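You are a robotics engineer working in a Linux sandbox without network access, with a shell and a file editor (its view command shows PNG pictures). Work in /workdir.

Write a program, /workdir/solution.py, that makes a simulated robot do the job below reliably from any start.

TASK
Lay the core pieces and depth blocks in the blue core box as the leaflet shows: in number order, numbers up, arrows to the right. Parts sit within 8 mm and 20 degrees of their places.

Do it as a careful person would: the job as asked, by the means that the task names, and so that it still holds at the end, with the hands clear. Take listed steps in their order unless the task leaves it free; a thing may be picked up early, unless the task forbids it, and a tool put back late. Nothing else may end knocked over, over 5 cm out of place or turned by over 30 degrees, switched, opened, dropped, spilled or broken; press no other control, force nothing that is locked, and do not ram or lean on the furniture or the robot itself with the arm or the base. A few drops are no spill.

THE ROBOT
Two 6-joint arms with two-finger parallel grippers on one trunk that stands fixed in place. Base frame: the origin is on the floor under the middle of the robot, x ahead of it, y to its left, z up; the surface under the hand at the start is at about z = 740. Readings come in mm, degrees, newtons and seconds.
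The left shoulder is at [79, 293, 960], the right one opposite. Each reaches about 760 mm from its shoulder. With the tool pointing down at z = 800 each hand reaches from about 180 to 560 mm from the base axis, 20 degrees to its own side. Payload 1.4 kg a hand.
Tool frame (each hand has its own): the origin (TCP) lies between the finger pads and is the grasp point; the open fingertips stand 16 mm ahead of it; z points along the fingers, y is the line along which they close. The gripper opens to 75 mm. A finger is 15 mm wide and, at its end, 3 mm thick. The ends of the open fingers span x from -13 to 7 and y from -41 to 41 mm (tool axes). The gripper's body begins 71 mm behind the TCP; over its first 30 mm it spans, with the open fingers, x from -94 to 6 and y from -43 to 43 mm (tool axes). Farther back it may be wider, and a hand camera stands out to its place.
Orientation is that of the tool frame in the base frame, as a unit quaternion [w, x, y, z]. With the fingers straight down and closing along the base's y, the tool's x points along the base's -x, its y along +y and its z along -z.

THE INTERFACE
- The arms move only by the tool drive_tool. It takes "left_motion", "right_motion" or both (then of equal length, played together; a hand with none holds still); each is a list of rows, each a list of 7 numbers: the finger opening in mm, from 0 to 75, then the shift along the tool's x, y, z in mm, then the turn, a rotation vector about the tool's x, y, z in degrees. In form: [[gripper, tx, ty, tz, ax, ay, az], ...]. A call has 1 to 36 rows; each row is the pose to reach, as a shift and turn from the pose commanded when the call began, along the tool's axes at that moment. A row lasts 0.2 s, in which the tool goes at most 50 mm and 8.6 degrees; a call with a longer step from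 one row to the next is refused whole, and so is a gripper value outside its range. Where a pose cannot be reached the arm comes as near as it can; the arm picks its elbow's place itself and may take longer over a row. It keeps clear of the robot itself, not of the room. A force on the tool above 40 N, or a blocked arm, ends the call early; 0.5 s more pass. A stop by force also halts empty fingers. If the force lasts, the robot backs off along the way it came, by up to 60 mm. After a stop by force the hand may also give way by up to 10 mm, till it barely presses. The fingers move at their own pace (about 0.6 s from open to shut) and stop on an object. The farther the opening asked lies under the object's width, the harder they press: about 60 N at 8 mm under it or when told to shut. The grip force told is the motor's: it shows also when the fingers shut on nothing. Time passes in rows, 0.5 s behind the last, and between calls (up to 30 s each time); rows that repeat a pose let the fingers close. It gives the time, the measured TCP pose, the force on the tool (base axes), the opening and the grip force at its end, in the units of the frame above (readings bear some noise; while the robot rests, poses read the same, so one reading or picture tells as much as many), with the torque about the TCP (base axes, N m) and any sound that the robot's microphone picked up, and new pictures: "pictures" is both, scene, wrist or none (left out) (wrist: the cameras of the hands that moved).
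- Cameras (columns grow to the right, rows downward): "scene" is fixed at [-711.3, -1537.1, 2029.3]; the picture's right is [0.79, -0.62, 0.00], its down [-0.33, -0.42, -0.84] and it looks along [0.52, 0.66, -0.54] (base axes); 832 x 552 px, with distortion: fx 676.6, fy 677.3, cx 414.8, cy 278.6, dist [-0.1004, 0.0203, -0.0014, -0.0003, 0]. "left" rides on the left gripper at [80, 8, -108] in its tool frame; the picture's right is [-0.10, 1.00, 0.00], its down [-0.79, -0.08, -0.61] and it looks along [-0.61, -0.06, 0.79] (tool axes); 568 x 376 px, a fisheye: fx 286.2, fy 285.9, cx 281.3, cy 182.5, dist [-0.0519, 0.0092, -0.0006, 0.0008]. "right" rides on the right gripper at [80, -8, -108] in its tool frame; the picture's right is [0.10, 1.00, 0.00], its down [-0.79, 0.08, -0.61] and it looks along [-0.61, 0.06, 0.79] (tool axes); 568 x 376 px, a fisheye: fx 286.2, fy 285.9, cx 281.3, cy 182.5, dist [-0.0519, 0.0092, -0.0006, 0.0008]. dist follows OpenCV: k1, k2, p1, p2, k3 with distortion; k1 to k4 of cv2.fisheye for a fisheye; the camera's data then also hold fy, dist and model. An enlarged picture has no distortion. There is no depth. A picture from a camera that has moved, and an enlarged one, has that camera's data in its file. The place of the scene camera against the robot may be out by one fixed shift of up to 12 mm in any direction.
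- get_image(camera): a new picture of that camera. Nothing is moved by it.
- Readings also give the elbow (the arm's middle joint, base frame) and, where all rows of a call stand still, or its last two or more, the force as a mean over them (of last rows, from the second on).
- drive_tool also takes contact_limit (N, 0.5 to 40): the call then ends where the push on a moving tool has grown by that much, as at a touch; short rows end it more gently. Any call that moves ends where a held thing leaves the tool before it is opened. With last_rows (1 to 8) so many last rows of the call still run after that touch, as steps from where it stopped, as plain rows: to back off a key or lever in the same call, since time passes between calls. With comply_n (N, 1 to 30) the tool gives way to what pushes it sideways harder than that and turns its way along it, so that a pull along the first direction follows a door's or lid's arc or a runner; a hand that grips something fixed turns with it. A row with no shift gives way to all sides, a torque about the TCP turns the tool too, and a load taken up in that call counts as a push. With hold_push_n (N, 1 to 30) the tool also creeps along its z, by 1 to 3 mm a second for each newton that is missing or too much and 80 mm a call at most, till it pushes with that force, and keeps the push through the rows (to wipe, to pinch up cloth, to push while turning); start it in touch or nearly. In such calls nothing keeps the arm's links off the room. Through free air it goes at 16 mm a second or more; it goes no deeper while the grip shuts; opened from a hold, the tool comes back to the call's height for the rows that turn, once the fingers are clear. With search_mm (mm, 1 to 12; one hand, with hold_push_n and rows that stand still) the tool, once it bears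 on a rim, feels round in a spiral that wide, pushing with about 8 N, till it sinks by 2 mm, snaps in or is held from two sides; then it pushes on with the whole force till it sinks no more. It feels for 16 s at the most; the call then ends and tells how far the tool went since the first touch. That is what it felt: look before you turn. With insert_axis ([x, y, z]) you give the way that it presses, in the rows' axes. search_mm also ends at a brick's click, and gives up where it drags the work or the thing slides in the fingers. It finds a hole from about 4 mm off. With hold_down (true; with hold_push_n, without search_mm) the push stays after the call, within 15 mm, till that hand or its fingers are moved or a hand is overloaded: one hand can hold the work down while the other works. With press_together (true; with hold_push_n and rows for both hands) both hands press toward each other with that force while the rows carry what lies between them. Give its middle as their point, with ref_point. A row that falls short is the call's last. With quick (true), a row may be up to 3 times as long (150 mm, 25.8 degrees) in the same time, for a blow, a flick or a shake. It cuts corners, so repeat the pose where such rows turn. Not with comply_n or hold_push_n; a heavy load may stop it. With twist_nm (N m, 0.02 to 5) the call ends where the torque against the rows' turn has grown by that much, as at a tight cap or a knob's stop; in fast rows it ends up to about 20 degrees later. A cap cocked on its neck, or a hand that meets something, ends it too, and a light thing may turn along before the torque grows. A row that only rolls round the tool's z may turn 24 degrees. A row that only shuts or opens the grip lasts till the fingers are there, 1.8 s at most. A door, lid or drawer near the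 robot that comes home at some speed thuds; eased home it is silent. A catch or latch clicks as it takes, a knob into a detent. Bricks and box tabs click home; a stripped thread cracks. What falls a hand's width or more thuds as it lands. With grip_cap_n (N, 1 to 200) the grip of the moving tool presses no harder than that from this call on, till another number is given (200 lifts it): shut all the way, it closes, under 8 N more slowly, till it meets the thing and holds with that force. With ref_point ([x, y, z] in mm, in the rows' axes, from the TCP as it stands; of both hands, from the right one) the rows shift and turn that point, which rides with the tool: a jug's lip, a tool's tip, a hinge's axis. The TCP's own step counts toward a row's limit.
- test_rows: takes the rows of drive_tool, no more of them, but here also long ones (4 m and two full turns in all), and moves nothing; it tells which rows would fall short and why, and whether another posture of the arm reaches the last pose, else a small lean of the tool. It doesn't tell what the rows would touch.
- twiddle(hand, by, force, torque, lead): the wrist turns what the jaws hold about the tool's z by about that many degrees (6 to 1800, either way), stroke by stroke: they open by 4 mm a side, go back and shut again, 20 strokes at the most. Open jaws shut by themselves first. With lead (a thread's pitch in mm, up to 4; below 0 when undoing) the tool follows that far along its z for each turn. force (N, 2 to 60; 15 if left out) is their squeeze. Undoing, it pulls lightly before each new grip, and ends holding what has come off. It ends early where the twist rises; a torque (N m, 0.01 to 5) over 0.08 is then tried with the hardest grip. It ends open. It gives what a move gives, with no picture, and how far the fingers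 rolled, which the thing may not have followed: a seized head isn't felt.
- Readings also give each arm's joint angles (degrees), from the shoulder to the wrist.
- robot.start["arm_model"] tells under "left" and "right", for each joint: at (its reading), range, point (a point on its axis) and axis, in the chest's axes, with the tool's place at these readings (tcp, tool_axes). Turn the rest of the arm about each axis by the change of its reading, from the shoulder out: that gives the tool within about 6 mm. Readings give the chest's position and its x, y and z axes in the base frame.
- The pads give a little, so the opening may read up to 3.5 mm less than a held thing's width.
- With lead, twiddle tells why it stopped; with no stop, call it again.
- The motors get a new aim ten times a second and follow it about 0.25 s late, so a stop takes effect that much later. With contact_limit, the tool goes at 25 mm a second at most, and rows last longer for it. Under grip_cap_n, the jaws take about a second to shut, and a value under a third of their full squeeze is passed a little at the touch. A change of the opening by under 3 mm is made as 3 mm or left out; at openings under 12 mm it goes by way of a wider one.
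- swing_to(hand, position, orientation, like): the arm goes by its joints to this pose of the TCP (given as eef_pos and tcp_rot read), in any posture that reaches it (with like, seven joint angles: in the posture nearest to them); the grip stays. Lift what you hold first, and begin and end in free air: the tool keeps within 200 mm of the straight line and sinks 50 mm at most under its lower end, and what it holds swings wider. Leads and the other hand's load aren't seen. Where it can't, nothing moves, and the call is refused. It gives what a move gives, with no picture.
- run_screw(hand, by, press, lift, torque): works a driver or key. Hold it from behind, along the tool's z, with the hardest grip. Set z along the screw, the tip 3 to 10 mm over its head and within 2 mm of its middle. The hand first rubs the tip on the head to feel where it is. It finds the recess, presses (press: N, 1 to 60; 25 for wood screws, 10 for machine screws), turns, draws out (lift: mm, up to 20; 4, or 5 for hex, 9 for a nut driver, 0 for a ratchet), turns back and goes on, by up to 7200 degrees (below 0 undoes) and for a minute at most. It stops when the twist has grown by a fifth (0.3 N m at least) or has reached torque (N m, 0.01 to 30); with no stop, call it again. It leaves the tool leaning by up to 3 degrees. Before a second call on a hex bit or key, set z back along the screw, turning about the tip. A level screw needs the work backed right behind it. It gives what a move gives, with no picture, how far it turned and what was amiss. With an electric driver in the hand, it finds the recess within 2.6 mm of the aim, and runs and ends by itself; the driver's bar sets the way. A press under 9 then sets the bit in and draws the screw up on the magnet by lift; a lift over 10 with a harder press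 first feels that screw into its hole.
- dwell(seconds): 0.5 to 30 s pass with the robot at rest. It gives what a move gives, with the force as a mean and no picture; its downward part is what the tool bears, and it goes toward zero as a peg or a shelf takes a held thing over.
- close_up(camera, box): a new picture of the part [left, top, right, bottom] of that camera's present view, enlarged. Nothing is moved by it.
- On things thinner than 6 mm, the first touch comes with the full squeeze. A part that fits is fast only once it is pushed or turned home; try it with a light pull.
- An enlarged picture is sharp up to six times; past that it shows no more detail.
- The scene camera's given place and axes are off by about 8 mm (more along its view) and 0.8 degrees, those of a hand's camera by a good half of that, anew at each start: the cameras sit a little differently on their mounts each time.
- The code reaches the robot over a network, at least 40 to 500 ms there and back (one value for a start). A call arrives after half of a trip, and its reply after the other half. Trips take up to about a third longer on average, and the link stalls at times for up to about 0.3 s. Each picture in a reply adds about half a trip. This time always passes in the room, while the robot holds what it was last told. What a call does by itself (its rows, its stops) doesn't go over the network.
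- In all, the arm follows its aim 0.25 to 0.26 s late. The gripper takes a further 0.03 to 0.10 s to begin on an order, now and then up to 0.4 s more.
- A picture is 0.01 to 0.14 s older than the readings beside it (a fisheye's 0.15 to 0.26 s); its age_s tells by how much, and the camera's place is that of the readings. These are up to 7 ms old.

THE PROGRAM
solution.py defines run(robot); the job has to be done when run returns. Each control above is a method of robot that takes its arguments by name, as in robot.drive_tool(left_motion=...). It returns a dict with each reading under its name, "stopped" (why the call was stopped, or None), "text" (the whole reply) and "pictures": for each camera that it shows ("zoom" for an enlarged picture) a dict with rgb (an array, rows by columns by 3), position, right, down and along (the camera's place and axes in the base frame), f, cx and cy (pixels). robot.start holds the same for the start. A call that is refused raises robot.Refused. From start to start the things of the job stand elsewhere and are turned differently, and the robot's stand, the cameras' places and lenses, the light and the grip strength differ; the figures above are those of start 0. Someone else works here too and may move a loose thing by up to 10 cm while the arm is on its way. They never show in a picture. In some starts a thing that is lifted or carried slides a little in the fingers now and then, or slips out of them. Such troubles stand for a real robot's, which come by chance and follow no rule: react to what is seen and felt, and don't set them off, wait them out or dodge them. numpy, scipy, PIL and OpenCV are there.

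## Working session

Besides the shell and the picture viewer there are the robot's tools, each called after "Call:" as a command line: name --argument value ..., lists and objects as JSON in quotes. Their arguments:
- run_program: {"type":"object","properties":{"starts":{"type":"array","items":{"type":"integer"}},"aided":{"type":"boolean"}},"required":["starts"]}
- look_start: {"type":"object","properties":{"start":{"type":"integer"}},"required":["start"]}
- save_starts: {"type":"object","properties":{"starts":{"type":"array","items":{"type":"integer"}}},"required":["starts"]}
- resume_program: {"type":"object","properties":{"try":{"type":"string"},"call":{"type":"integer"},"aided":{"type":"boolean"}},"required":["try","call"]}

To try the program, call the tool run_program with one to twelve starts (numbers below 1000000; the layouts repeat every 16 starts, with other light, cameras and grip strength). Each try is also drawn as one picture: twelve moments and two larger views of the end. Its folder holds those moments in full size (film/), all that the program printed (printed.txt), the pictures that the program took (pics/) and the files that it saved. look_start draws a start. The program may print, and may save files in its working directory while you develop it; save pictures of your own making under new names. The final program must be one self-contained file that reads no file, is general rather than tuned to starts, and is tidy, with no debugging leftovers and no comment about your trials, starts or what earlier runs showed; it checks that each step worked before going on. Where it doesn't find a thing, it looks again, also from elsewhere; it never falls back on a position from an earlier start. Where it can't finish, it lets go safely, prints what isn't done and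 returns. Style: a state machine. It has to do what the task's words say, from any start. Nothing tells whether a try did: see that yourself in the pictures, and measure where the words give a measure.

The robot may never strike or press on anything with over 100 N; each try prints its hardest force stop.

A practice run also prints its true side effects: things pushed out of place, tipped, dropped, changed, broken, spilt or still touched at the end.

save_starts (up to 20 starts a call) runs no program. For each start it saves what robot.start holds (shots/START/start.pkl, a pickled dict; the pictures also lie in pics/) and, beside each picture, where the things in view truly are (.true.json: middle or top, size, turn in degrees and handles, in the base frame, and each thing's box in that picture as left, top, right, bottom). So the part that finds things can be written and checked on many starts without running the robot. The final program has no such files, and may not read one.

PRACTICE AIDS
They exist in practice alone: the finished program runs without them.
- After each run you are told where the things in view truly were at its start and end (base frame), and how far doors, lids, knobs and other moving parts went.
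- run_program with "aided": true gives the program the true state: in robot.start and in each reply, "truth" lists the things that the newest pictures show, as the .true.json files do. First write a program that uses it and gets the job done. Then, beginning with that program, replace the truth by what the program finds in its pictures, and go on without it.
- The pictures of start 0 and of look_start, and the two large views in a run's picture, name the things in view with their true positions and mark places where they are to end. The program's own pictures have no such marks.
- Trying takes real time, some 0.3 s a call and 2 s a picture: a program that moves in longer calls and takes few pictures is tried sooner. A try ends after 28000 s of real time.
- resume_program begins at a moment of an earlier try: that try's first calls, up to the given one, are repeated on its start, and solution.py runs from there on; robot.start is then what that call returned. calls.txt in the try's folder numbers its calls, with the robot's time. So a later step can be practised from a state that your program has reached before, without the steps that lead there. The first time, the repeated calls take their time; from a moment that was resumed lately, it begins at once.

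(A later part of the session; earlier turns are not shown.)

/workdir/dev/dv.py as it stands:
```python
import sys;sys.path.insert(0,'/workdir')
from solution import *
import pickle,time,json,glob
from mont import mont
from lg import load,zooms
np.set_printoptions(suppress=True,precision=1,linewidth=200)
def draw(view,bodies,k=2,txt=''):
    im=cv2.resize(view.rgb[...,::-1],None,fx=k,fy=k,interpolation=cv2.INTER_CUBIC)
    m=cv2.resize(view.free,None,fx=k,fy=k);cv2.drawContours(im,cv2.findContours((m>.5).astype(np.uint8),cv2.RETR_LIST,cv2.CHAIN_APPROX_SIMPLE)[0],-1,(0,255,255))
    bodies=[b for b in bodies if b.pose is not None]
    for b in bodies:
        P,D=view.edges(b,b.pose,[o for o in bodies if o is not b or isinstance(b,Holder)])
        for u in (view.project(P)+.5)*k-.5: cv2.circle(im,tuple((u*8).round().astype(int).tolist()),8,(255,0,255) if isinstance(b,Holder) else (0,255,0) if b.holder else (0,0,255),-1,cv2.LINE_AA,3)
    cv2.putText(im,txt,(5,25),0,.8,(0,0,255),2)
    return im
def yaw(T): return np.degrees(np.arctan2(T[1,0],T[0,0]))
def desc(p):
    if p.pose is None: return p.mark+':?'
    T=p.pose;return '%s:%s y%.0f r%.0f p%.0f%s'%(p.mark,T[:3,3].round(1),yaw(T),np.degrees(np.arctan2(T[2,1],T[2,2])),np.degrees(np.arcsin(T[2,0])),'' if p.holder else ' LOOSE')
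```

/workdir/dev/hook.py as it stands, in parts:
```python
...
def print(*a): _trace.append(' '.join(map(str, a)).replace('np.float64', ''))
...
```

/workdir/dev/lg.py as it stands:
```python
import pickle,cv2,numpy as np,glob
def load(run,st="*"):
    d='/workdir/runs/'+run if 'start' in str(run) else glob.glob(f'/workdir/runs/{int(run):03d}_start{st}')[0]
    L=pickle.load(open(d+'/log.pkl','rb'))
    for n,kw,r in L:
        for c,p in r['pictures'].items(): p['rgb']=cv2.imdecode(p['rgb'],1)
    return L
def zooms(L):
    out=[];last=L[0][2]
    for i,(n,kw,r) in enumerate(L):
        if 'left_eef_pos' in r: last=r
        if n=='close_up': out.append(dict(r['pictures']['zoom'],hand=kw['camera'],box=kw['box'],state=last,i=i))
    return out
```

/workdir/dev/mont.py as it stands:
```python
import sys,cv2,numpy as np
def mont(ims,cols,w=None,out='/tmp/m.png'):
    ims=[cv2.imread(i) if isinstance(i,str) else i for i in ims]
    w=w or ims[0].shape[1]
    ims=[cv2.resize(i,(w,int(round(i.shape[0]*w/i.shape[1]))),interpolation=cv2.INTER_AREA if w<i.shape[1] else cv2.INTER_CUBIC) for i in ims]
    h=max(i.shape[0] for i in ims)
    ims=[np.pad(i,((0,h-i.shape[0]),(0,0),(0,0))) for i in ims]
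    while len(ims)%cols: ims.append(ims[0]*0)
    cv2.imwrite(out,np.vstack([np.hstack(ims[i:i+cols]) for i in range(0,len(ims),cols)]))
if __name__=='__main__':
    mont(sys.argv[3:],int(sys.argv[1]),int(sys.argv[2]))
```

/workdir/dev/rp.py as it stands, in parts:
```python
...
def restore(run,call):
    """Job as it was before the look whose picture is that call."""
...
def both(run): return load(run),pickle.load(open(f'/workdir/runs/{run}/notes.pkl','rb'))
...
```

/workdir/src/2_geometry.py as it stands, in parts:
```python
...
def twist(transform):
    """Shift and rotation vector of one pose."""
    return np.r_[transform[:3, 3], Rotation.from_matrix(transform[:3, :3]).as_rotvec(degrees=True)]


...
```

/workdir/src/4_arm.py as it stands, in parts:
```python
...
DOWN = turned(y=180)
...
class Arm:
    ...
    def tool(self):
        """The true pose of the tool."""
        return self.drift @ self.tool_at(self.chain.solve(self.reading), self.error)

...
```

Call:
run_program --starts '[0,6,2,7]'

```text
start 0: the program ran to its end; ended at 1347 s after 488 calls; force stops 0; side effects: none; picture: runs/011_start0/film.png
truly, at the start (base frame, mm): core box middle [453.0, -58.0, 770.0], turned -87.0 degrees; green depth block middle [406.0, 217.0, 766.0], turned -90.0 degrees; sandstone core piece middle [474.0, -342.0, 765.0], turned -90.0 degrees; sandstone core piece middle [542.0, 331.0, 765.0], turned 90.0 degrees; sandstone core piece middle [338.0, -454.0, 765.0], turned -90.0 degrees; mudstone core piece middle [338.0, 337.0, 765.0], turned -90.0 degrees; mudstone core piece middle [542.0, -448.0, 765.0], turned 90.0 degrees; mudstone core piece middle [474.0, 222.0, 765.0], turned -90.0 degrees; yellow depth block middle [406.0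, -337.0, 766.0], turned -90.0 degrees; limestone core piece middle [406.0, 330.0, 765.0], turned -90.0 degrees; limestone core piece middle [474.0, -450.0, 765.0], turned -90.0 degrees; limestone core piece middle [338.0, 221.0, 765.0], turned 90.0 degrees; shale core piece middle [542.0, -333.0, 765.0], turned -90.0 degrees; orange depth block middle [474.0, 333.0, 766.0], turned -90.0 degrees; shale core piece middle [338.0, -332.0, 765.0], turned 90.0 degrees; shale core piece middle [542.0, 222.0, 765.0], turned -90.0 degrees
truly, at the end (base frame, mm): core box middle [455.0, -58.0, 770.0], turned -87.0 degrees; green depth block middle [516.0, 99.0, 770.0], turned -87.0 degrees; sandstone core piece middle [520.0, 50.0, 769.0], turned -87.0 degrees; sandstone core piece middle [527.0, -21.0, 769.0], turned -87.0 degrees; sandstone core piece middle [530.0, -104.0, 769.0], turned -87.0 degrees; mudstone core piece middle [534.0, -174.0, 769.0], turned -87.0 degrees; mudstone core piece middle [452.0, 63.0, 769.0], turned -87.0 degrees; mudstone core piece middle [453.0, -2.0, 769.0], turned -87.0 degrees; yellow depth block middle [458.0, -48.0, 770.0], turned -87.0 degrees; limestone core piece middle [462.0, -111.0, 769.0], turned -87.0 degrees; limestone core piece middle [465.0, -185.0, 769.0], turned -87.0 degrees; limestone core piece middle [382.0, 63.0, 769.0], turned -88.0 degrees; shale core piece middle [388.0, 3.0, 769.0], turned -87.0 degrees; orange depth block middle [390.0, -43.0, 770.0], turned -87.0 degrees; shale core piece middle [394.0, -105.0, 769.0], turned -87.0 degrees; shale core piece middle [397.0, -166.0, 769.0], turned -87.0 degrees
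home 16 along [-1, -1, 0, -1, -2, -2, 0, -3, -2, -2, 1, 1, -2, -2, -2, 0] max [2.7 2.4 1.8 6.2 1.6 0.8] moves 32 failed looks 0 stops 4 searches 0 ['All parts lie in the box as the leaflet shows.']

start 6: the program ran to its end; ended at 2491 s after 888 calls; force stops 27, the hardest at 64 N; side effects: none; picture: runs/011_start6/film.png
truly, at the start (base frame, mm): core box middle [506.0, 36.0, 770.0], turned -89.0 degrees; green depth block middle [456.0, 317.0, 766.0], turned -90.0 degrees; sandstone core piece middle [524.0, -242.0, 765.0], turned -90.0 degrees; sandstone core piece middle [592.0, 431.0, 765.0], turned 90.0 degrees; sandstone core piece middle [388.0, -354.0, 765.0], turned -90.0 degrees; mudstone core piece middle [388.0, 437.0, 765.0], turned -90.0 degrees; mudstone core piece middle [592.0, -348.0, 765.0], turned 90.0 degrees; mudstone core piece middle [524.0, 322.0, 765.0], turned -90.0 degrees; yellow depth block middle [456.0, -237.0, 766.0], turned -90.0 degrees; limestone core piece middle [456.0, 430.0, 765.0], turned -90.0 degrees; limestone core piece middle [524.0, -350.0, 765.0], turned -90.0 degrees; limestone core piece middle [388.0, 321.0, 765.0], turned 90.0 degrees; shale core piece middle [592.0, -233.0, 765.0], turned -90.0 degrees; orange depth block middle [524.0, 433.0, 766.0], turned -90.0 degrees; shale core piece middle [388.0, -232.0, 765.0], turned 90.0 degrees; shale core piece middle [592.0, 322.0, 765.0], turned -90.0 degrees
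truly, at the end (base frame, mm): core box middle [513.0, 37.0, 770.0], turned -89.0 degrees; green depth block middle [583.0, 192.0, 770.0], turned -89.0 degrees; sandstone core piece middle [583.0, 143.0, 769.0], turned -88.0 degrees; sandstone core piece middle [583.0, 74.0, 769.0], turned -90.0 degrees; sandstone core piece middle [585.0, -11.0, 769.0], turned -90.0 degrees; mudstone core piece middle [586.0, -83.0, 769.0], turned -89.0 degrees; mudstone core piece middle [514.0, 156.0, 769.0], turned -89.0 degrees; mudstone core piece middle [516.0, 93.0, 769.0], turned -90.0 degrees; yellow depth block middle [516.0, 44.0, 770.0], turned -89.0 degrees; limestone core piece middle [534.0, -255.0, 765.0], turned -91.0 degrees; limestone core piece middle [518.0, -94.0, 769.0], turned -89.0 degrees; limestone core piece middle [446.0, 161.0, 769.0], turned -89.0 degrees; shale core piece middle [447.0, 101.0, 769.0], turned -90.0 degrees; orange depth block middle [447.0, 53.0, 770.0], turned -89.0 degrees; shale core piece middle [449.0, -8.0, 769.0], turned -89.0 degrees; shale core piece middle [450.0, -70.0, 769.0], turned -90.0 degrees
home 15 along [-1, -2, -3, -2, -2, 1, -1, 0, 237, 2, 0, 0, -1, 0, -1, -1] max [236.6  15.1   5.7  46.5   1.    1.5] moves 70 failed looks 15 stops 35 searches 9 ['The core piece 12 slipped out of the hand.', 'The core piece 12 slipped out of the hand.', 'Not in place: core piece 7']

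start 2: the program ran to its end; ended at 2102 s after 713 calls; force stops 0; side effects: none; picture: runs/011_start2/film.png
truly, at the start (base frame, mm): core box middle [466.0, 94.0, 770.0], turned -86.0 degrees; green depth block middle [406.0, 367.0, 766.0], turned -90.0 degrees; sandstone core piece middle [474.0, -192.0, 765.0], turned -90.0 degrees; sandstone core piece middle [542.0, 481.0, 765.0], turned 90.0 degrees; sandstone core piece middle [339.0, -315.0, 765.0], turned 85.0 degrees; mudstone core piece middle [338.0, 487.0, 765.0], turned -90.0 degrees; mudstone core piece middle [542.0, -298.0, 765.0], turned 90.0 degrees; mudstone core piece middle [474.0, 372.0, 765.0], turned -90.0 degrees; yellow depth block middle [406.0, -231.0, 766.0], turned 180.0 degrees; limestone core piece middle [406.0, 480.0, 765.0], turned -90.0 degrees; limestone core piece middle [474.0, -300.0, 765.0], turned -90.0 degrees; limestone core piece middle [338.0, 371.0, 765.0], turned 90.0 degrees; shale core piece middle [542.0, -183.0, 765.0], turned -90.0 degrees; orange depth block middle [474.0, 483.0, 766.0], turned -90.0 degrees; shale core piece middle [338.0, -182.0, 765.0], turned 90.0 degrees; shale core piece middle [542.0, 372.0, 765.0], turned -90.0 degrees
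truly, at the end (base frame, mm): core box middle [470.0, 94.0, 770.0], turned -86.0 degrees; green depth block middle [531.0, 253.0, 770.0], turned -85.0 degrees; sandstone core piece middle [535.0, 202.0, 769.0], turned -86.0 degrees; sandstone core piece middle [535.0, 133.0, 769.0], turned -86.0 degrees; sandstone core piece middle [544.0, 50.0, 769.0], turned -86.0 degrees; mudstone core piece middle [552.0, -22.0, 769.0], turned -86.0 degrees; mudstone core piece middle [466.0, 213.0, 769.0], turned -86.0 degrees; mudstone core piece middle [469.0, 147.0, 769.0], turned -86.0 degrees; yellow depth block middle [473.0, 101.0, 770.0], turned -85.0 degrees; limestone core piece middle [478.0, 39.0, 769.0], turned -85.0 degrees; limestone core piece middle [482.0, -35.0, 788.0], turned -86.0 degrees; limestone core piece middle [396.0, 213.0, 769.0], turned -87.0 degrees; shale core piece middle [400.0, 152.0, 769.0], turned -87.0 degrees; orange depth block middle [404.0, 105.0, 770.0], turned -86.0 degrees; shale core piece middle [411.0, 45.0, 769.0], turned -86.0 degrees; shale core piece middle [414.0, -15.0, 769.0], turned -86.0 degrees
home 15 along [-2, -1, -2, -2, -2, 1, 1, 0, -1, 99, 1, 1, 0, -1, -2, -3] max [99. 99. 99. 99. 99. 99.] moves 46 failed looks 0 stops 30 searches 5 ['The core piece 3 slipped out of the hand.', 'Not in place: core piece 8']

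start 7: the program ran to its end; ended at 1058 s after 406 calls; force stops 0; side effects: none; picture: runs/011_start7/film.png
truly, at the start (base frame, mm): core box middle [481.0, -3.0, 770.0], turned -89.0 degrees; green depth block middle [406.0, 267.0, 766.0], turned -90.0 degrees; sandstone core piece middle [474.0, -292.0, 765.0], turned -90.0 degrees; sandstone core piece middle [542.0, 381.0, 765.0], turned 90.0 degrees; sandstone core piece middle [338.0, -404.0, 765.0], turned -90.0 degrees; mudstone core piece middle [338.0, 387.0, 765.0], turned -90.0 degrees; mudstone core piece middle [542.0, -398.0, 765.0], turned 90.0 degrees; mudstone core piece middle [474.0, 272.0, 765.0], turned -90.0 degrees; yellow depth block middle [406.0, -341.0, 766.0], turned -180.0 degrees; limestone core piece middle [406.0, 380.0, 765.0], turned -90.0 degrees; limestone core piece middle [474.0, -400.0, 765.0], turned -90.0 degrees; limestone core piece middle [338.0, 271.0, 765.0], turned 90.0 degrees; shale core piece middle [542.0, -283.0, 765.0], turned -90.0 degrees; orange depth block middle [474.0, 383.0, 766.0], turned -90.0 degrees; shale core piece middle [338.0, -282.0, 765.0], turned 90.0 degrees; shale core piece middle [542.0, 272.0, 765.0], turned -90.0 degrees
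truly, at the end (base frame, mm): core box middle [481.0, -3.0, 770.0], turned -89.0 degrees; green depth block middle [549.0, 151.0, 770.0], turned -89.0 degrees; sandstone core piece middle [551.0, 101.0, 769.0], turned -89.0 degrees; sandstone core piece middle [551.0, 32.0, 769.0], turned -89.0 degrees; sandstone core piece middle [552.0, -50.0, 769.0], turned -89.0 degrees; mudstone core piece middle [554.0, -123.0, 769.0], turned -89.0 degrees; mudstone core piece middle [482.0, 117.0, 769.0], turned -89.0 degrees; mudstone core piece middle [482.0, 54.0, 769.0], turned -89.0 degrees; yellow depth block middle [484.0, 8.0, 770.0], turned -89.0 degrees; limestone core piece middle [484.0, -57.0, 769.0], turned -89.0 degrees; limestone core piece middle [486.0, -133.0, 769.0], turned -89.0 degrees; limestone core piece middle [414.0, 121.0, 769.0], turned -89.0 degrees; shale core piece middle [415.0, 62.0, 769.0], turned -89.0 degrees; orange depth block middle [415.0, 13.0, 770.0], turned -89.0 degrees; shale core piece middle [416.0, -48.0, 769.0], turned -89.0 degrees; shale core piece middle [418.0, -109.0, 769.0], turned -89.0 degrees
home 16 along [0, 1, -1, -2, -1, 0, -1, -3, -2, 0, 0, -1, -1, -1, -2, 1] max [3.1 1.7 0.2 1.2 1.9 0.8] moves 25 failed looks 0 stops 4 searches 2 ['The core piece 7 slipped out of the hand.', 'The core piece 10 slipped out of the hand.', 'All parts lie in the box as the leaflet shows.']
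```

```bash
cd /workdir; cat > dev/tr.sh <<'E'
#!/bin/bash
# tr.sh run from to : condensed trace
awk -v a=${2:-0} -v b=${3:-99999} '{n=($1=="look"||$1=="STOPPED")?$2:$1} n+0>=a && n+0<=b' /workdir/runs/$1/trace.txt | sed -E 's/\([0-9.]+s\)$//; s/ +/ /g; s/\[ /[/g; s/grip change/dg/; s/CHOOSE>APPROACH/PLAN/; s/GRASP>CARRY/GRASP/; s/CARRY>LOWER/CARRY/; s/LOWER>RELEASE/LOWER/; s/RELEASE>CHOOSE/REL/; s/tool z//; s/ t=[0-9]+//' | grep -v -E '^ look [0-9]+ (left|right) \[[0-9., ]*\] \[[-0-9. ]*\] [0-9.]*s $' | cut -c1-${W:-200}
E
chmod +x dev/tr.sh; dev/tr.sh 011_start0 25 500 | grep -v -E "GRASP|CARRY|LOWER" | head -90
```

```text
38 REL 12.0:[507.4 98.1 769.4] y-87 r0 p1 off [0.9 -0.9 0.1 0.2 -0.8 -0.3] 
38 PLAN 1:[469.3 -337.6 765. ] y-90 r0 p0 | right cost 5.3 relay -> [376. 25. 769.]  [-0. -0.] -> [0. 0.] x ((1.0), (-1.0)) 
53 REL 1:[377.6 26.9 769.5] y94 r0 p-0 off [1. -1. 0.2 0.4 0. 0.3] 
53 PLAN 1:[377.6 26.9 769.5] y94 r0 p-0 | left cost 1.8 HOME -> [511. 57. 769.]  [-4. 8.] -> [4. -8.] x ((1.0), (-1.0)) 
70 REL 1:[511.3 55.4 769.4] y-86 r-0 p0 off [-0.6 -0.1 0.1 -0.2 -0.1 0.4] 
70 PLAN 2:[534.3 333.8 765. ] y90 r-1 p0 | left cost 5.1 relay -> [379. -9. 769.]  [0. -0.] -> [-1. -0.] x ((1.0), (1.0)) 
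85 REL 2:[378.4 -9.1 769.6] y93 r-1 p0 off [-0.3 0.8 0.3 -0.8 -0.1 -0.1] 
85 PLAN 2:[378.4 -9.1 769.6] y93 r-1 p0 | right cost 1.5 HOME -> [516. -19. 769.]  [-4. -0.] -> [5. 0.] x ((-1.0), (1.0)) 
 look 101 right [0.95] [-0.6 0.2 -0.6] 0.4s 2:[519.3 -19.6 770.3] y-87 r-1 p1 LOOSE
101 REL 2:[519.3 -19.6 770.3] y-87 r-1 p1 LOOSE off [-1.9 2.8 1. -0.7 -0.8 -0.2] 
101 PLAN 3:[335.2 -451.3 765. ] y-89 r1 p0 | right cost 0.4 HOME -> [521. -100. 769.]  [4. 0.] -> [3. 0.] x ((1.0), (1.0)) 
 look 104 right [0.87] [0.1 -0.3 0.2] 0.4s 12.4:[402.1 -400.3 765.2] y-89 r1 p-0
115 REL 3:[523.3 -101.5 769.3] y-87 r-1 p0 off [-0.9 1.5 -0. -0.6 -0.1 -0.3] 
115 PLAN 4:[330.9 335.1 764.9] y-90 r-1 p-0 | left cost 4.0 relay -> [378. 22. 769.]  [0. -0.] -> [1. 0.] x ((1.0), (1.0)) 
129 REL 4:[378.5 21.4 769.4] y-87 r-0 p0 off [0.5 -0.3 0.1 -0.4 -0.1 -0. ] 
129 PLAN 4:[378.5 21.4 769.4] y-87 r-0 p0 | right cost 0.5 HOME -> [527. -176. 769.]  [4. 0.] -> [4. 0.] x ((-1.0), (-1.0)) 
 STOPPED 140 stopped in row 5 (right hand): the force on the tool changed by as much as was asked; the commanded pose now lies on the row's line, as far along as the tool got
 look 144 right [0.85] [0.3 -0.7 -0.3] 0.3s 10:[538. -338.3 765.1] y-90 r-0 p0
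150 REL 4:[471.7 -328.1 764.8] y-90 r-0 p-0 off [-1.3 1.9 -0.2 -0.2 0. -0.2] 
150 PLAN 4:[471.7 -328.1 764.8] y-90 r-0 p-0 | right cost 0.5 HOME -> [527. -176. 769.]  [4. 0.] -> [4. 0.] x ((-1.0), (-1.0)) 
 look 152 right [0.92] [0. 0.9 0.3] 0.6s 8:?
 STOPPED 157 stopped in row 5 (right hand): the force on the tool changed by as much as was asked; the commanded pose now lies on the row's line, as far along as the tool got
 look 161 right [0.81] [0.4 -0.6 -0.4] 0.5s 8:[470.5 -454.8 765.1] y-90 r0 p-0
167 REL 4:[471.3 -327.4 765. ] y-90 r-1 p-0 off [-1.9 1.5 -0. -0.5 0. -0.6] 
167 PLAN 4:[471.3 -327.4 765. ] y-90 r-1 p-0 | right cost 0.5 HOME -> [527. -176. 769.]  [4. -0.] -> [5. 0.] x ((-1.0), (-1.0)) 
 STOPPED 174 stopped in row 5 (right hand): the force on the tool changed by as much as was asked; the commanded pose now lies on the row's line, as far along as the tool got
183 REL 4:[471. -327.3 764.9] y-90 r-0 p0 off [-2. 1.3 -0.1 -0.5 -0. 0.2] 
183 PLAN 4:[471. -327.3 764.9] y-90 r-0 p0 | right cost 0.5 HOME -> [527. -176. 769.]  [4. 0.] -> [4. 0.] x ((1.0), (1.0)) 
195 REL 4:[528.6 -176. 769.2] y-86 r-0 p-0 off [-2.8 1.7 -0.1 -0.1 0.1 0.2] 
195 PLAN 5:[538.6 -451.6 765.1] y90 r-1 p-0 | right cost 2.7 HOME -> [444. 68. 769.]  [0. -23.] -> [-1. 23.] x ((1.0), (-1.0)) 
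209 REL 5:[445.6 67.9 769.5] y-87 r0 p-0 off [-0.8 1.1 0.2 0.1 0. 0. ] 
209 PLAN 6:[467. 218.4 765. ] y-90 r1 p-0 | left cost 0.8 HOME -> [449. -3. 769.]  [0. -8.] -> [-0. -8.] x ((1.0), (1.0)) 
224 REL 6:[447.8 -5.1 769.4] y-87 r1 p0 off [-1. -1.1 0.1 0.8 -0.1 0.1] 
224 PLAN 12.4:[401.6 -399.9 765.4] y-89 r-0 p-0 | right cost 0.1 HOME -> [451. -46. 769.]  [-0. -0.] -> [0. -0.] x ((-1.0), (-1.0)) 
242 REL 12.4:[452. -48. 769.7] y-86 r-1 p1 off [-1.1 0.5 0.4 -1.1 -0.6 0.2] 
242 PLAN 7:[398.5 334.1 765.1] y-90 r1 p-0 | left cost 2.8 relay -> [380. 18. 769.]  [-0. -0.] -> [-1. -0.] x ((1.0), (1.0)) 
 look 250 left [0.91, 0.73] [0.4 0.1 -0.1] 0.4s 2:[519.5 -19.5 771.7] y-87 r0 p-0 LOOSE
255 REL 7:[379.5 17.9 769.6] y-87 r1 p-0 off [0.5 0. 0.3 0.5 0. 0.1] 
255 PLAN 7:[379.5 17.9 769.6] y-87 r1 p-0 | right cost 0.0 HOME -> [455. -106. 769.]  [-0. 0.] -> [-1. -0.] x ((-1.0), (-1.0)) 
271 REL 7:[456.6 -107.5 769.4] y-87 r-0 p-0 off [-1.8 1.6 0.1 -0.2 0.1 -0.1] 
271 PLAN 8:[470.7 -452.2 765. ] y-90 r-0 p0 | right cost 0.0 HOME -> [460. -187. 769.]  [0. -0.] -> [0. 0.] x ((1.0), (1.0)) 
283 REL 8:[460. -187.6 769.4] y-87 r-1 p0 off [-2. 0.4 0.1 -0.8 -0. 0.1] 
283 PLAN 12:[534.7 219.1 765. ] y-90 r-2 p0 | left cost 5.3 relay -> [381. -1. 769.]  [0. 0.] -> [-2. -0.] x ((-1.0), (1.0)) 
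300 REL 12:[380.5 -1.6 769.4] y93 r-0 p-0 off [-0.5 0.2 0.1 -0.4 0. -0.1] 
300 PLAN 12:[380.5 -1.6 769.4] y93 r-0 p-0 | right cost 2.8 relay -> [402. -321. 765.]  [-0. 0.] -> [0. -0.] x ((-1.0), (1.0)) 
313 REL 12:[403.2 -321.3 764.9] y-89 r-1 p0 off [0.4 1.4 -0.1 -0.6 -0. 0.3] 
313 PLAN 9:[331.3 217.6 765. ] y91 r1 p-0 | left cost 0.0 HOME -> [377. 70. 769.]  [0. 0.] -> [-1. -0.] x ((-1.0), (1.0)) 
 look 322 left [0.93, 0.93] [0.1 0.1 0.2] 0.3s 2:[519.4 -18.6 771.8] y-86 r0 p-0 LOOSE
327 REL 9:[376. 67.3 769.5] y-87 r-0 p0 off [0.7 -0.7 0.2 -0. -0.1 -0.4] 
327 PLAN 10:[538.1 -335.9 765. ] y-90 r-0 p-0 | right cost 0.0 HOME -> [380. 2. 769.]  [-0. 0.] -> [0. 0.] x ((-1.0), (-1.0)) 
 look 335 right [0.94] [-0.4 0.5 0.2] 0.4s 2:[518.3 -22.3 769.4] y-87 r-10 p-0
340 REL 10:[383.4 -0.4 769.5] y-87 r-1 p0 LOOSE off [0.4 2.7 0.2 -0.9 -0.3 -0.1] 
340 PLAN 12.7:[466.3 334. 765. ] y-91 r2 p-0 | left cost 0.2 HOME -> [383. -41. 769.]  [2. -8.] -> [0. -8.] x ((1.0), (1.0)) 
352 REL 12.7:[382.9 -44.7 769.5] y-87 r-1 p2 off [0.3 -0.5 0.2 -0.9 -1.6 -0.1] 
352 PLAN 11:[334.1 -337.4 765. ] y90 r1 p-0 | right cost 0.0 HOME -> [387. -98. 769.]  [0. -0.] -> [-1. -0.] x ((1.0), (-1.0)) 
 look 362 right [0.93] [0.2 0.1 0.3] 0.4s 3:[523.8 -102.3 771. ] y-87 r0 p1 LOOSE
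 look 367 right [0.92] [-0.1 0. 0.1] 0.5s 10:[384.9 -5.1 773.9] y-87 r2 p-1 LOOSE
367 REL 11:[387.7 -100.2 769.4] y-86 r-0 p-0 off [-0.7 1.1 0.1 -0.3 0.1 0.4] 
367 PLAN 10:[384.9 -5.1 773.9] y-87 r2 p-1 LOOSE | right cost 0.1 HOME -> [381. 2. 769.]  [0. 0.] -> [-2. -1.] x ((-1.0), (-1.0)) 
 look 369 right [0.93] [0.4 -0.1 0.3] 0.6s 10:[384.7 -2.5 776.2] y-87 r2 p-2 LOOSE
 STOPPED 375 stopped in row 5 (right hand): the force on the tool changed by as much as was asked; the commanded pose now lies on the row's line, as far along as the tool got
 look 377 right [0.93, 0.79] [0.3 -0.1 -0.1] 1.0s 12.7:[383.1 -49.9 769.6] y-87 r-1 p0; 11:[388.1 -109.6 769.5] y-87 r-0 p0
387 REL 10:[335.4 -322.8 765. ] y-90 r-1 p0 off [0.9 1.4 -0. -0.7 -0. -0.1] 
387 PLAN 12.7:[383.2 -49.9 769.6] y-87 r-1 p0 | right cost 2.8 relay -> [470. -312. 765.]  [-1. -0.] -> [-0. 0.] x ((-1.0), (-1.0)) 
398 REL 12.7:[471.1 -311.7 765. ] y-90 r-0 p0 off [-0. 1. -0. -0.1 -0.3 -0.1] 
398 PLAN 11:[388.2 -109.8 769.5] y-87 r1 p0 | right cost 2.8 relay -> [538. -335. 765.]  [-0. 0.] -> [-1. 0.] x ((-1.0), (-1.0)) 
409 REL 11:[538.8 -334.9 765.1] y-90 r0 p-0 off [-0.1 0.7 0.1 0.2 0. 0.2] 
409 PLAN 10:[335.8 -323.2 764.9] y-90 r0 p0 | right cost 0.0 HOME -> [381. 2. 769.]  [0. 0.] -> [-0. -0.] x ((-1.0), (-1.0)) 
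422 REL 10:[382.5 -0.4 769.3] y-87 r-0 p0 off [0.5 1.8 -0. -0.2 -0. -0.2] 
422 PLAN 12.7:[470.9 -311.8 765.3] y-90 r0 p-0 | right cost 0.1 HOME -> [383. -41. 769.]  [0. -0.] -> [0. -0.] x ((-1.0), (-1.0)) 
435 REL 12.7:[383.6 -43.1 769.7] y-86 r-2 p0 off [-1.2 0.3 0.4 -1.8 -0.1 0.7] 
435 PLAN 11:[538.7 -334.7 765.1] y-90 r0 p0 | right cost 0.0 HOME -> [387. -98. 769.]  [-0. 0.] -> [-0. -0.] x ((-1.0), (-1.0)) 
449 REL 11:[388.4 -98.6 769.4] y-86 r-0 p-0 off [-2.2 1.8 0.1 -0. 0. 0.2] 
449 PLAN 12:[403.5 -321.7 764.9] y-90 r1 p-0 | right cost 0.0 HOME -> [391. -170. 769.]  [0. 0.] -> [-1. -0.] x ((-1.0), (-1.0)) 
 look 455 right [0.93, 0.85] [-0.5 0.1 0.3] 0.3s 4:[524.2 -179.6 775.5] y-88 r-1 p1 LOOSE
460 REL 12:[392.5 -170.9 769.3] y-87 r-0 p-0 off [-1.9 1.7 -0. -0.2 0.1 0. ] 
460 PLAN 4:[523.7 -180.7 776.3] y-88 r-0 p2 LOOSE | right cost 0.5 HOME -> [527. -176. 769.]  [4. 0.] -> [4. 3.] x ((1.0), (1.0)) 
 look 463 right [0.95, 0.77] [-0.2 0.7 -0.2] 0.4s 4:[529.1 -176.8 769. ] y-86 r-1 p-0
463 APPROACH>CHOOSE 
463 PLAN 12.9:[402.8 -452.7 765.2] y-90 r0 p-1 | right cost 0.0 HOME -> [393. -212. 769.]  [0. 0.] -> [0. -1.] x ((1.0), (1.0)) 
475 REL 12.9:[393.9 -214.9 769.6] y-87 r-1 p1 off [0.9 0.5 0.3 -0.6 -1.1 -0.2] 
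 look 479 left [0.96, 0.85] [-0.1 0.8 -0. ] 0.4s 2:[520.5 -21.1 771.6] y-87 r-1 p1 LOOSE
487 INSPECT>CHOOSE 
```

```bash
cd /workdir; dev/tr.sh 011_start0 129 195 | grep -E "GRASP|CARRY|LOWER"; cd dev; cat > rd.py <<'E'
from rp import *
run=both(sys.argv[1]);L=run[0]
for c in range(int(sys.argv[2]),int(sys.argv[3])+1):
    n,kw,r=L[c]
    if n!='drive_tool': print(c,n);continue
    side=[k for k in kw if 'motion' in k][0].split('_')[0];job,_,_=restore(run,c+1);a=job.arms[side=='right'];a.reply=r
    rows=kw[side+'_motion'];print(c,side,len(rows),np.array(rows[-1]),'tool in box',twist(inv(job.site.box.pose)@a.tool@DOWN),'F',r[side+'_wrist_force'],r[side+'_ft_torque'],'gap',a.gap,(r['stopped'] or '')[:60],r.get('sound') or '')
print(L[c][2].keys())
E
python rd.py 011_start0 137 143; python rp.py 011_start0 139 141 367 369
```

```text
137 GRASP gap 41.8 dg [-0.7 0. -0. -0. -0.2 0. ] F [-1.8, -1.9, 0.4] 
139 CARRY gap 41.8 dg [-0. -0.1 0.1 -0.6 -0.1 -0.1] berth [2. 0.] 
144 CARRY gap 41.6 dg [-3.7 -1.3 -2.7 -4.8 16.8 -0.7] berth [0. 0.] 
147 LOWER miss [0.8 0.2 0.1 -0.3 0. 0. ] F [3.4, 0.5, -2.5] 
154 GRASP gap 41.8 dg [-0.7 0. 0.1 -0.3 -0. 0. ] F [-3.5, 0.5, 2.3] 
156 CARRY gap 41.8 dg [0.1 -0.3 -0.5 -1. -0.2 -0.2] berth [2. 0.] 
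161 CARRY gap 41.6 dg [-3.9 -1.2 -3. -3.7 16.9 -0.2] berth [-0. -0.] 
164 LOWER miss [0.5 -0.7 0.4 -0.2 -0.1 -0.1] F [5.7, 1.0, -2.6] 
171 GRASP gap 41.8 dg [-0.2 -0. 1.1 0.3 0.1 -0. ] F [0.1, 0.4, 0.9] 
173 CARRY gap 41.8 dg [0.2 -0.1 -0.2 -0.9 -0.3 0.1] berth [2. 0.] 
178 CARRY gap 41.6 dg [-3.3 -0.8 0.1 -4.3 20.5 -1. ] berth [0. 0.] 
180 LOWER miss [0.4 -0. 0. 0.1 0.2 0.1] F [0.1, 1.3, -1.2] 
188 GRASP gap 41.8 dg [0.3 -0. 0.4 0.1 -0. 0. ] F [1.5, 0.0, 2.6] 
190 CARRY gap 41.8 dg [0. 0.2 0.2 0.5 -0.3 -0.2] berth [2.3 0. ] 
192 LOWER miss [0.9 -0.2 0.3 0. -0.2 0.1] F [-3.1, -1.8, -1.5] Traceback (most recent call last):
  File "/workdir/dev/rp.py", line 23, in <module>
    job,arm,(a,k)=restore(run,c);before={p:desc(p) for p in job.parts};t=time.time();v=job.look(arm,*a,**k)
                                                                                       ~~~~~~~~^^^^^^^^^^^^
  File "/workdir/solution.py", line 1458, in look
    view = View(arm, arm.picture(WIDE))
                     ~~~~~~~~~~~^^^^^^
  File "/workdir/dev/rp.py", line 11, in <lambda>
    a.picture=lambda box:L[call][2]['pictures']['zoom']
                         ~~~~~~~~~~~~~~~~~~~~~~^^^^^^^^
KeyError: 'zoom'
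```

View /tmp/m.png

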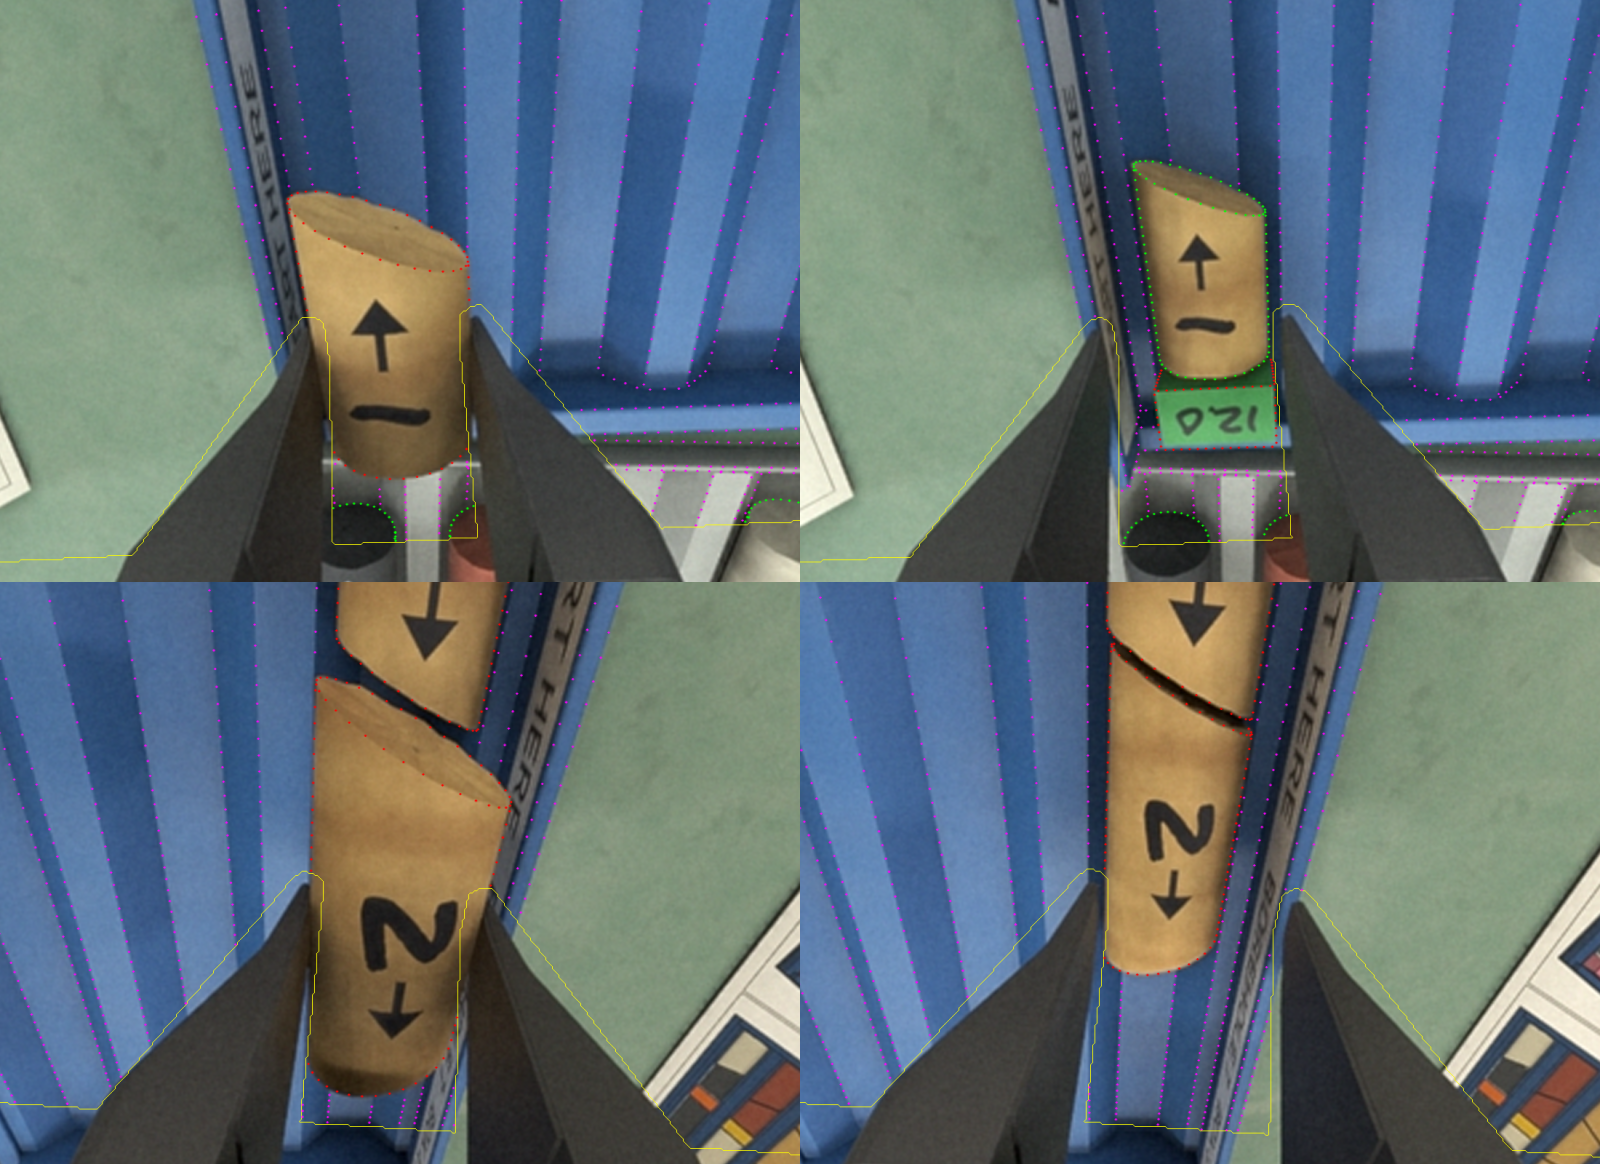

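```bash
cd /workdir/dev; sed -i '1s/.*/from rp import *\nfrom builtins import print/' rd.py; sed -i 's/^from solution import \*/from solution import *\nfrom builtins import print/' dv.py; python rd.py 011_start0 137 143; python rp.py 011_start0 139 142 367 369
```

```text
137 right 3 [0. 0. 0. 0. 0. 0. 0.] tool in box [-83.5 -65.6  40.6   0.5  -6.3 179.6] F [-1.8, -1.9, 0.4] [0.0, -0.03, -0.04] gap 41.8  
138 right 22 [   0.   210.  -139.2  -46.9    0.6    1.    -0.4] tool in box [122.9  68.2  95.8   0.7  -6.8 179.6] F [1.7, 0.2, -1.8] [-0.01, 0.04, 0.01] gap 41.8  
139 close_up
140 right 6 [ 0.   2.1  1.  52.  -0.4  0.3 -0.5] tool in box [ 126.3   71.9   69.3    0.6    6.1 -179.9] F [-3.7, -2.3, -0.7] [0.04, 0.05, 0.04] gap 41.6 stopped in row 5 (right hand): the force on the tool changed 
141 right 9 [  0.   -3.2  -1.5 -26.6  -0.1  -0.7  -0.1] tool in box [ 121.3   71.5   93.1   -1.4    5.6 -179.8] F [0.1, 0.4, -2.7] [-0.03, 0.0, 0.0] gap 41.6  
142 close_up
143 right 18 [  0.  147.4  67.4  -9.7  -5.8  16.6   2.2] tool in box [266.6   8.2  95.7 -22.3   2.3 175.8] F [-0.6, 0.6, -2.3] [0.02, -0.03, -0.03] gap 41.6  
dict_keys(['stopped', 'text', 'time', 'left_eef_pos', 'left_tcp_rot', 'left_wrist_force', 'left_ft_torque', 'left_finger_gap', 'left_finger_force', 'left_joint angles', 'left_elbow', 'right_eef_pos', 'right_tcp_rot', 'right_wrist_force', 'right_ft_torque', 'right_finger_gap', 'right_finger_force', 'right_joint angles', 'right_elbow', "right joints allow a turn about the tool's z of", 'chest position', 'chest axes', 'pictures'])
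139 [0.92, 0.8] 0.2s 4:[ 524.  -176.4  824.2] y-87 r1 p-0 LOOSE
142 [0.92, 0.79] 0.3s 4:[ 527.9 -173.9  817.1] y-86 r5 p-16 LOOSE
367 [0.92] 0.5s 2:[518.7 -21.4 769.2] y-87 r-9 p0; 3:[ 523.9 -103.   771. ] y-87 r0 p1 LOOSE; 4:[ 527.5 -176.   769.3] y-87 r6 p-0; 7:[ 456.9 -107.   769.5] y-87 r-0 p-0; 8:[ 460.3 -188.2  769.5] y-87 r-1 p0; 10:[384.9  -5.1 773.9] y-87 r2 p-1 LOOSE; 12.7:[383.1 -44.4 769.4] y-86 r-0 p-2; 11:[ 387.7 -100.2  769.4] y-86 r-0 p-0
369 [0.93] 0.6s 12.0:[510.9 100.9 769.3] y-88 r1 p-1; 1:[514.1  56.5 769.4] y-86 r1 p-0; 2:[518.8 -21.8 769.3] y-87 r-8 p-0; 3:[ 523.4 -102.   769.3] y-87 r2 p0; 6:[447.9  -5.3 769.8] y-86 r0 p-1 LOOSE; 12.4:[451.  -46.9 769.5] y-87 r-2 p0; 7:[ 456.8 -106.7  769.6] y-87 r-0 p-0; 9:[376.   67.  769.4] y-87 r0 p-0; 10:[384.7  -2.5 776.2] y-87 r2 p-2 LOOSE; 12.7:[382.8 -44.8 769.5] y-86 r-1 p0; 11:[387.6 -99.5 769.5] y-86 r0 p0
```

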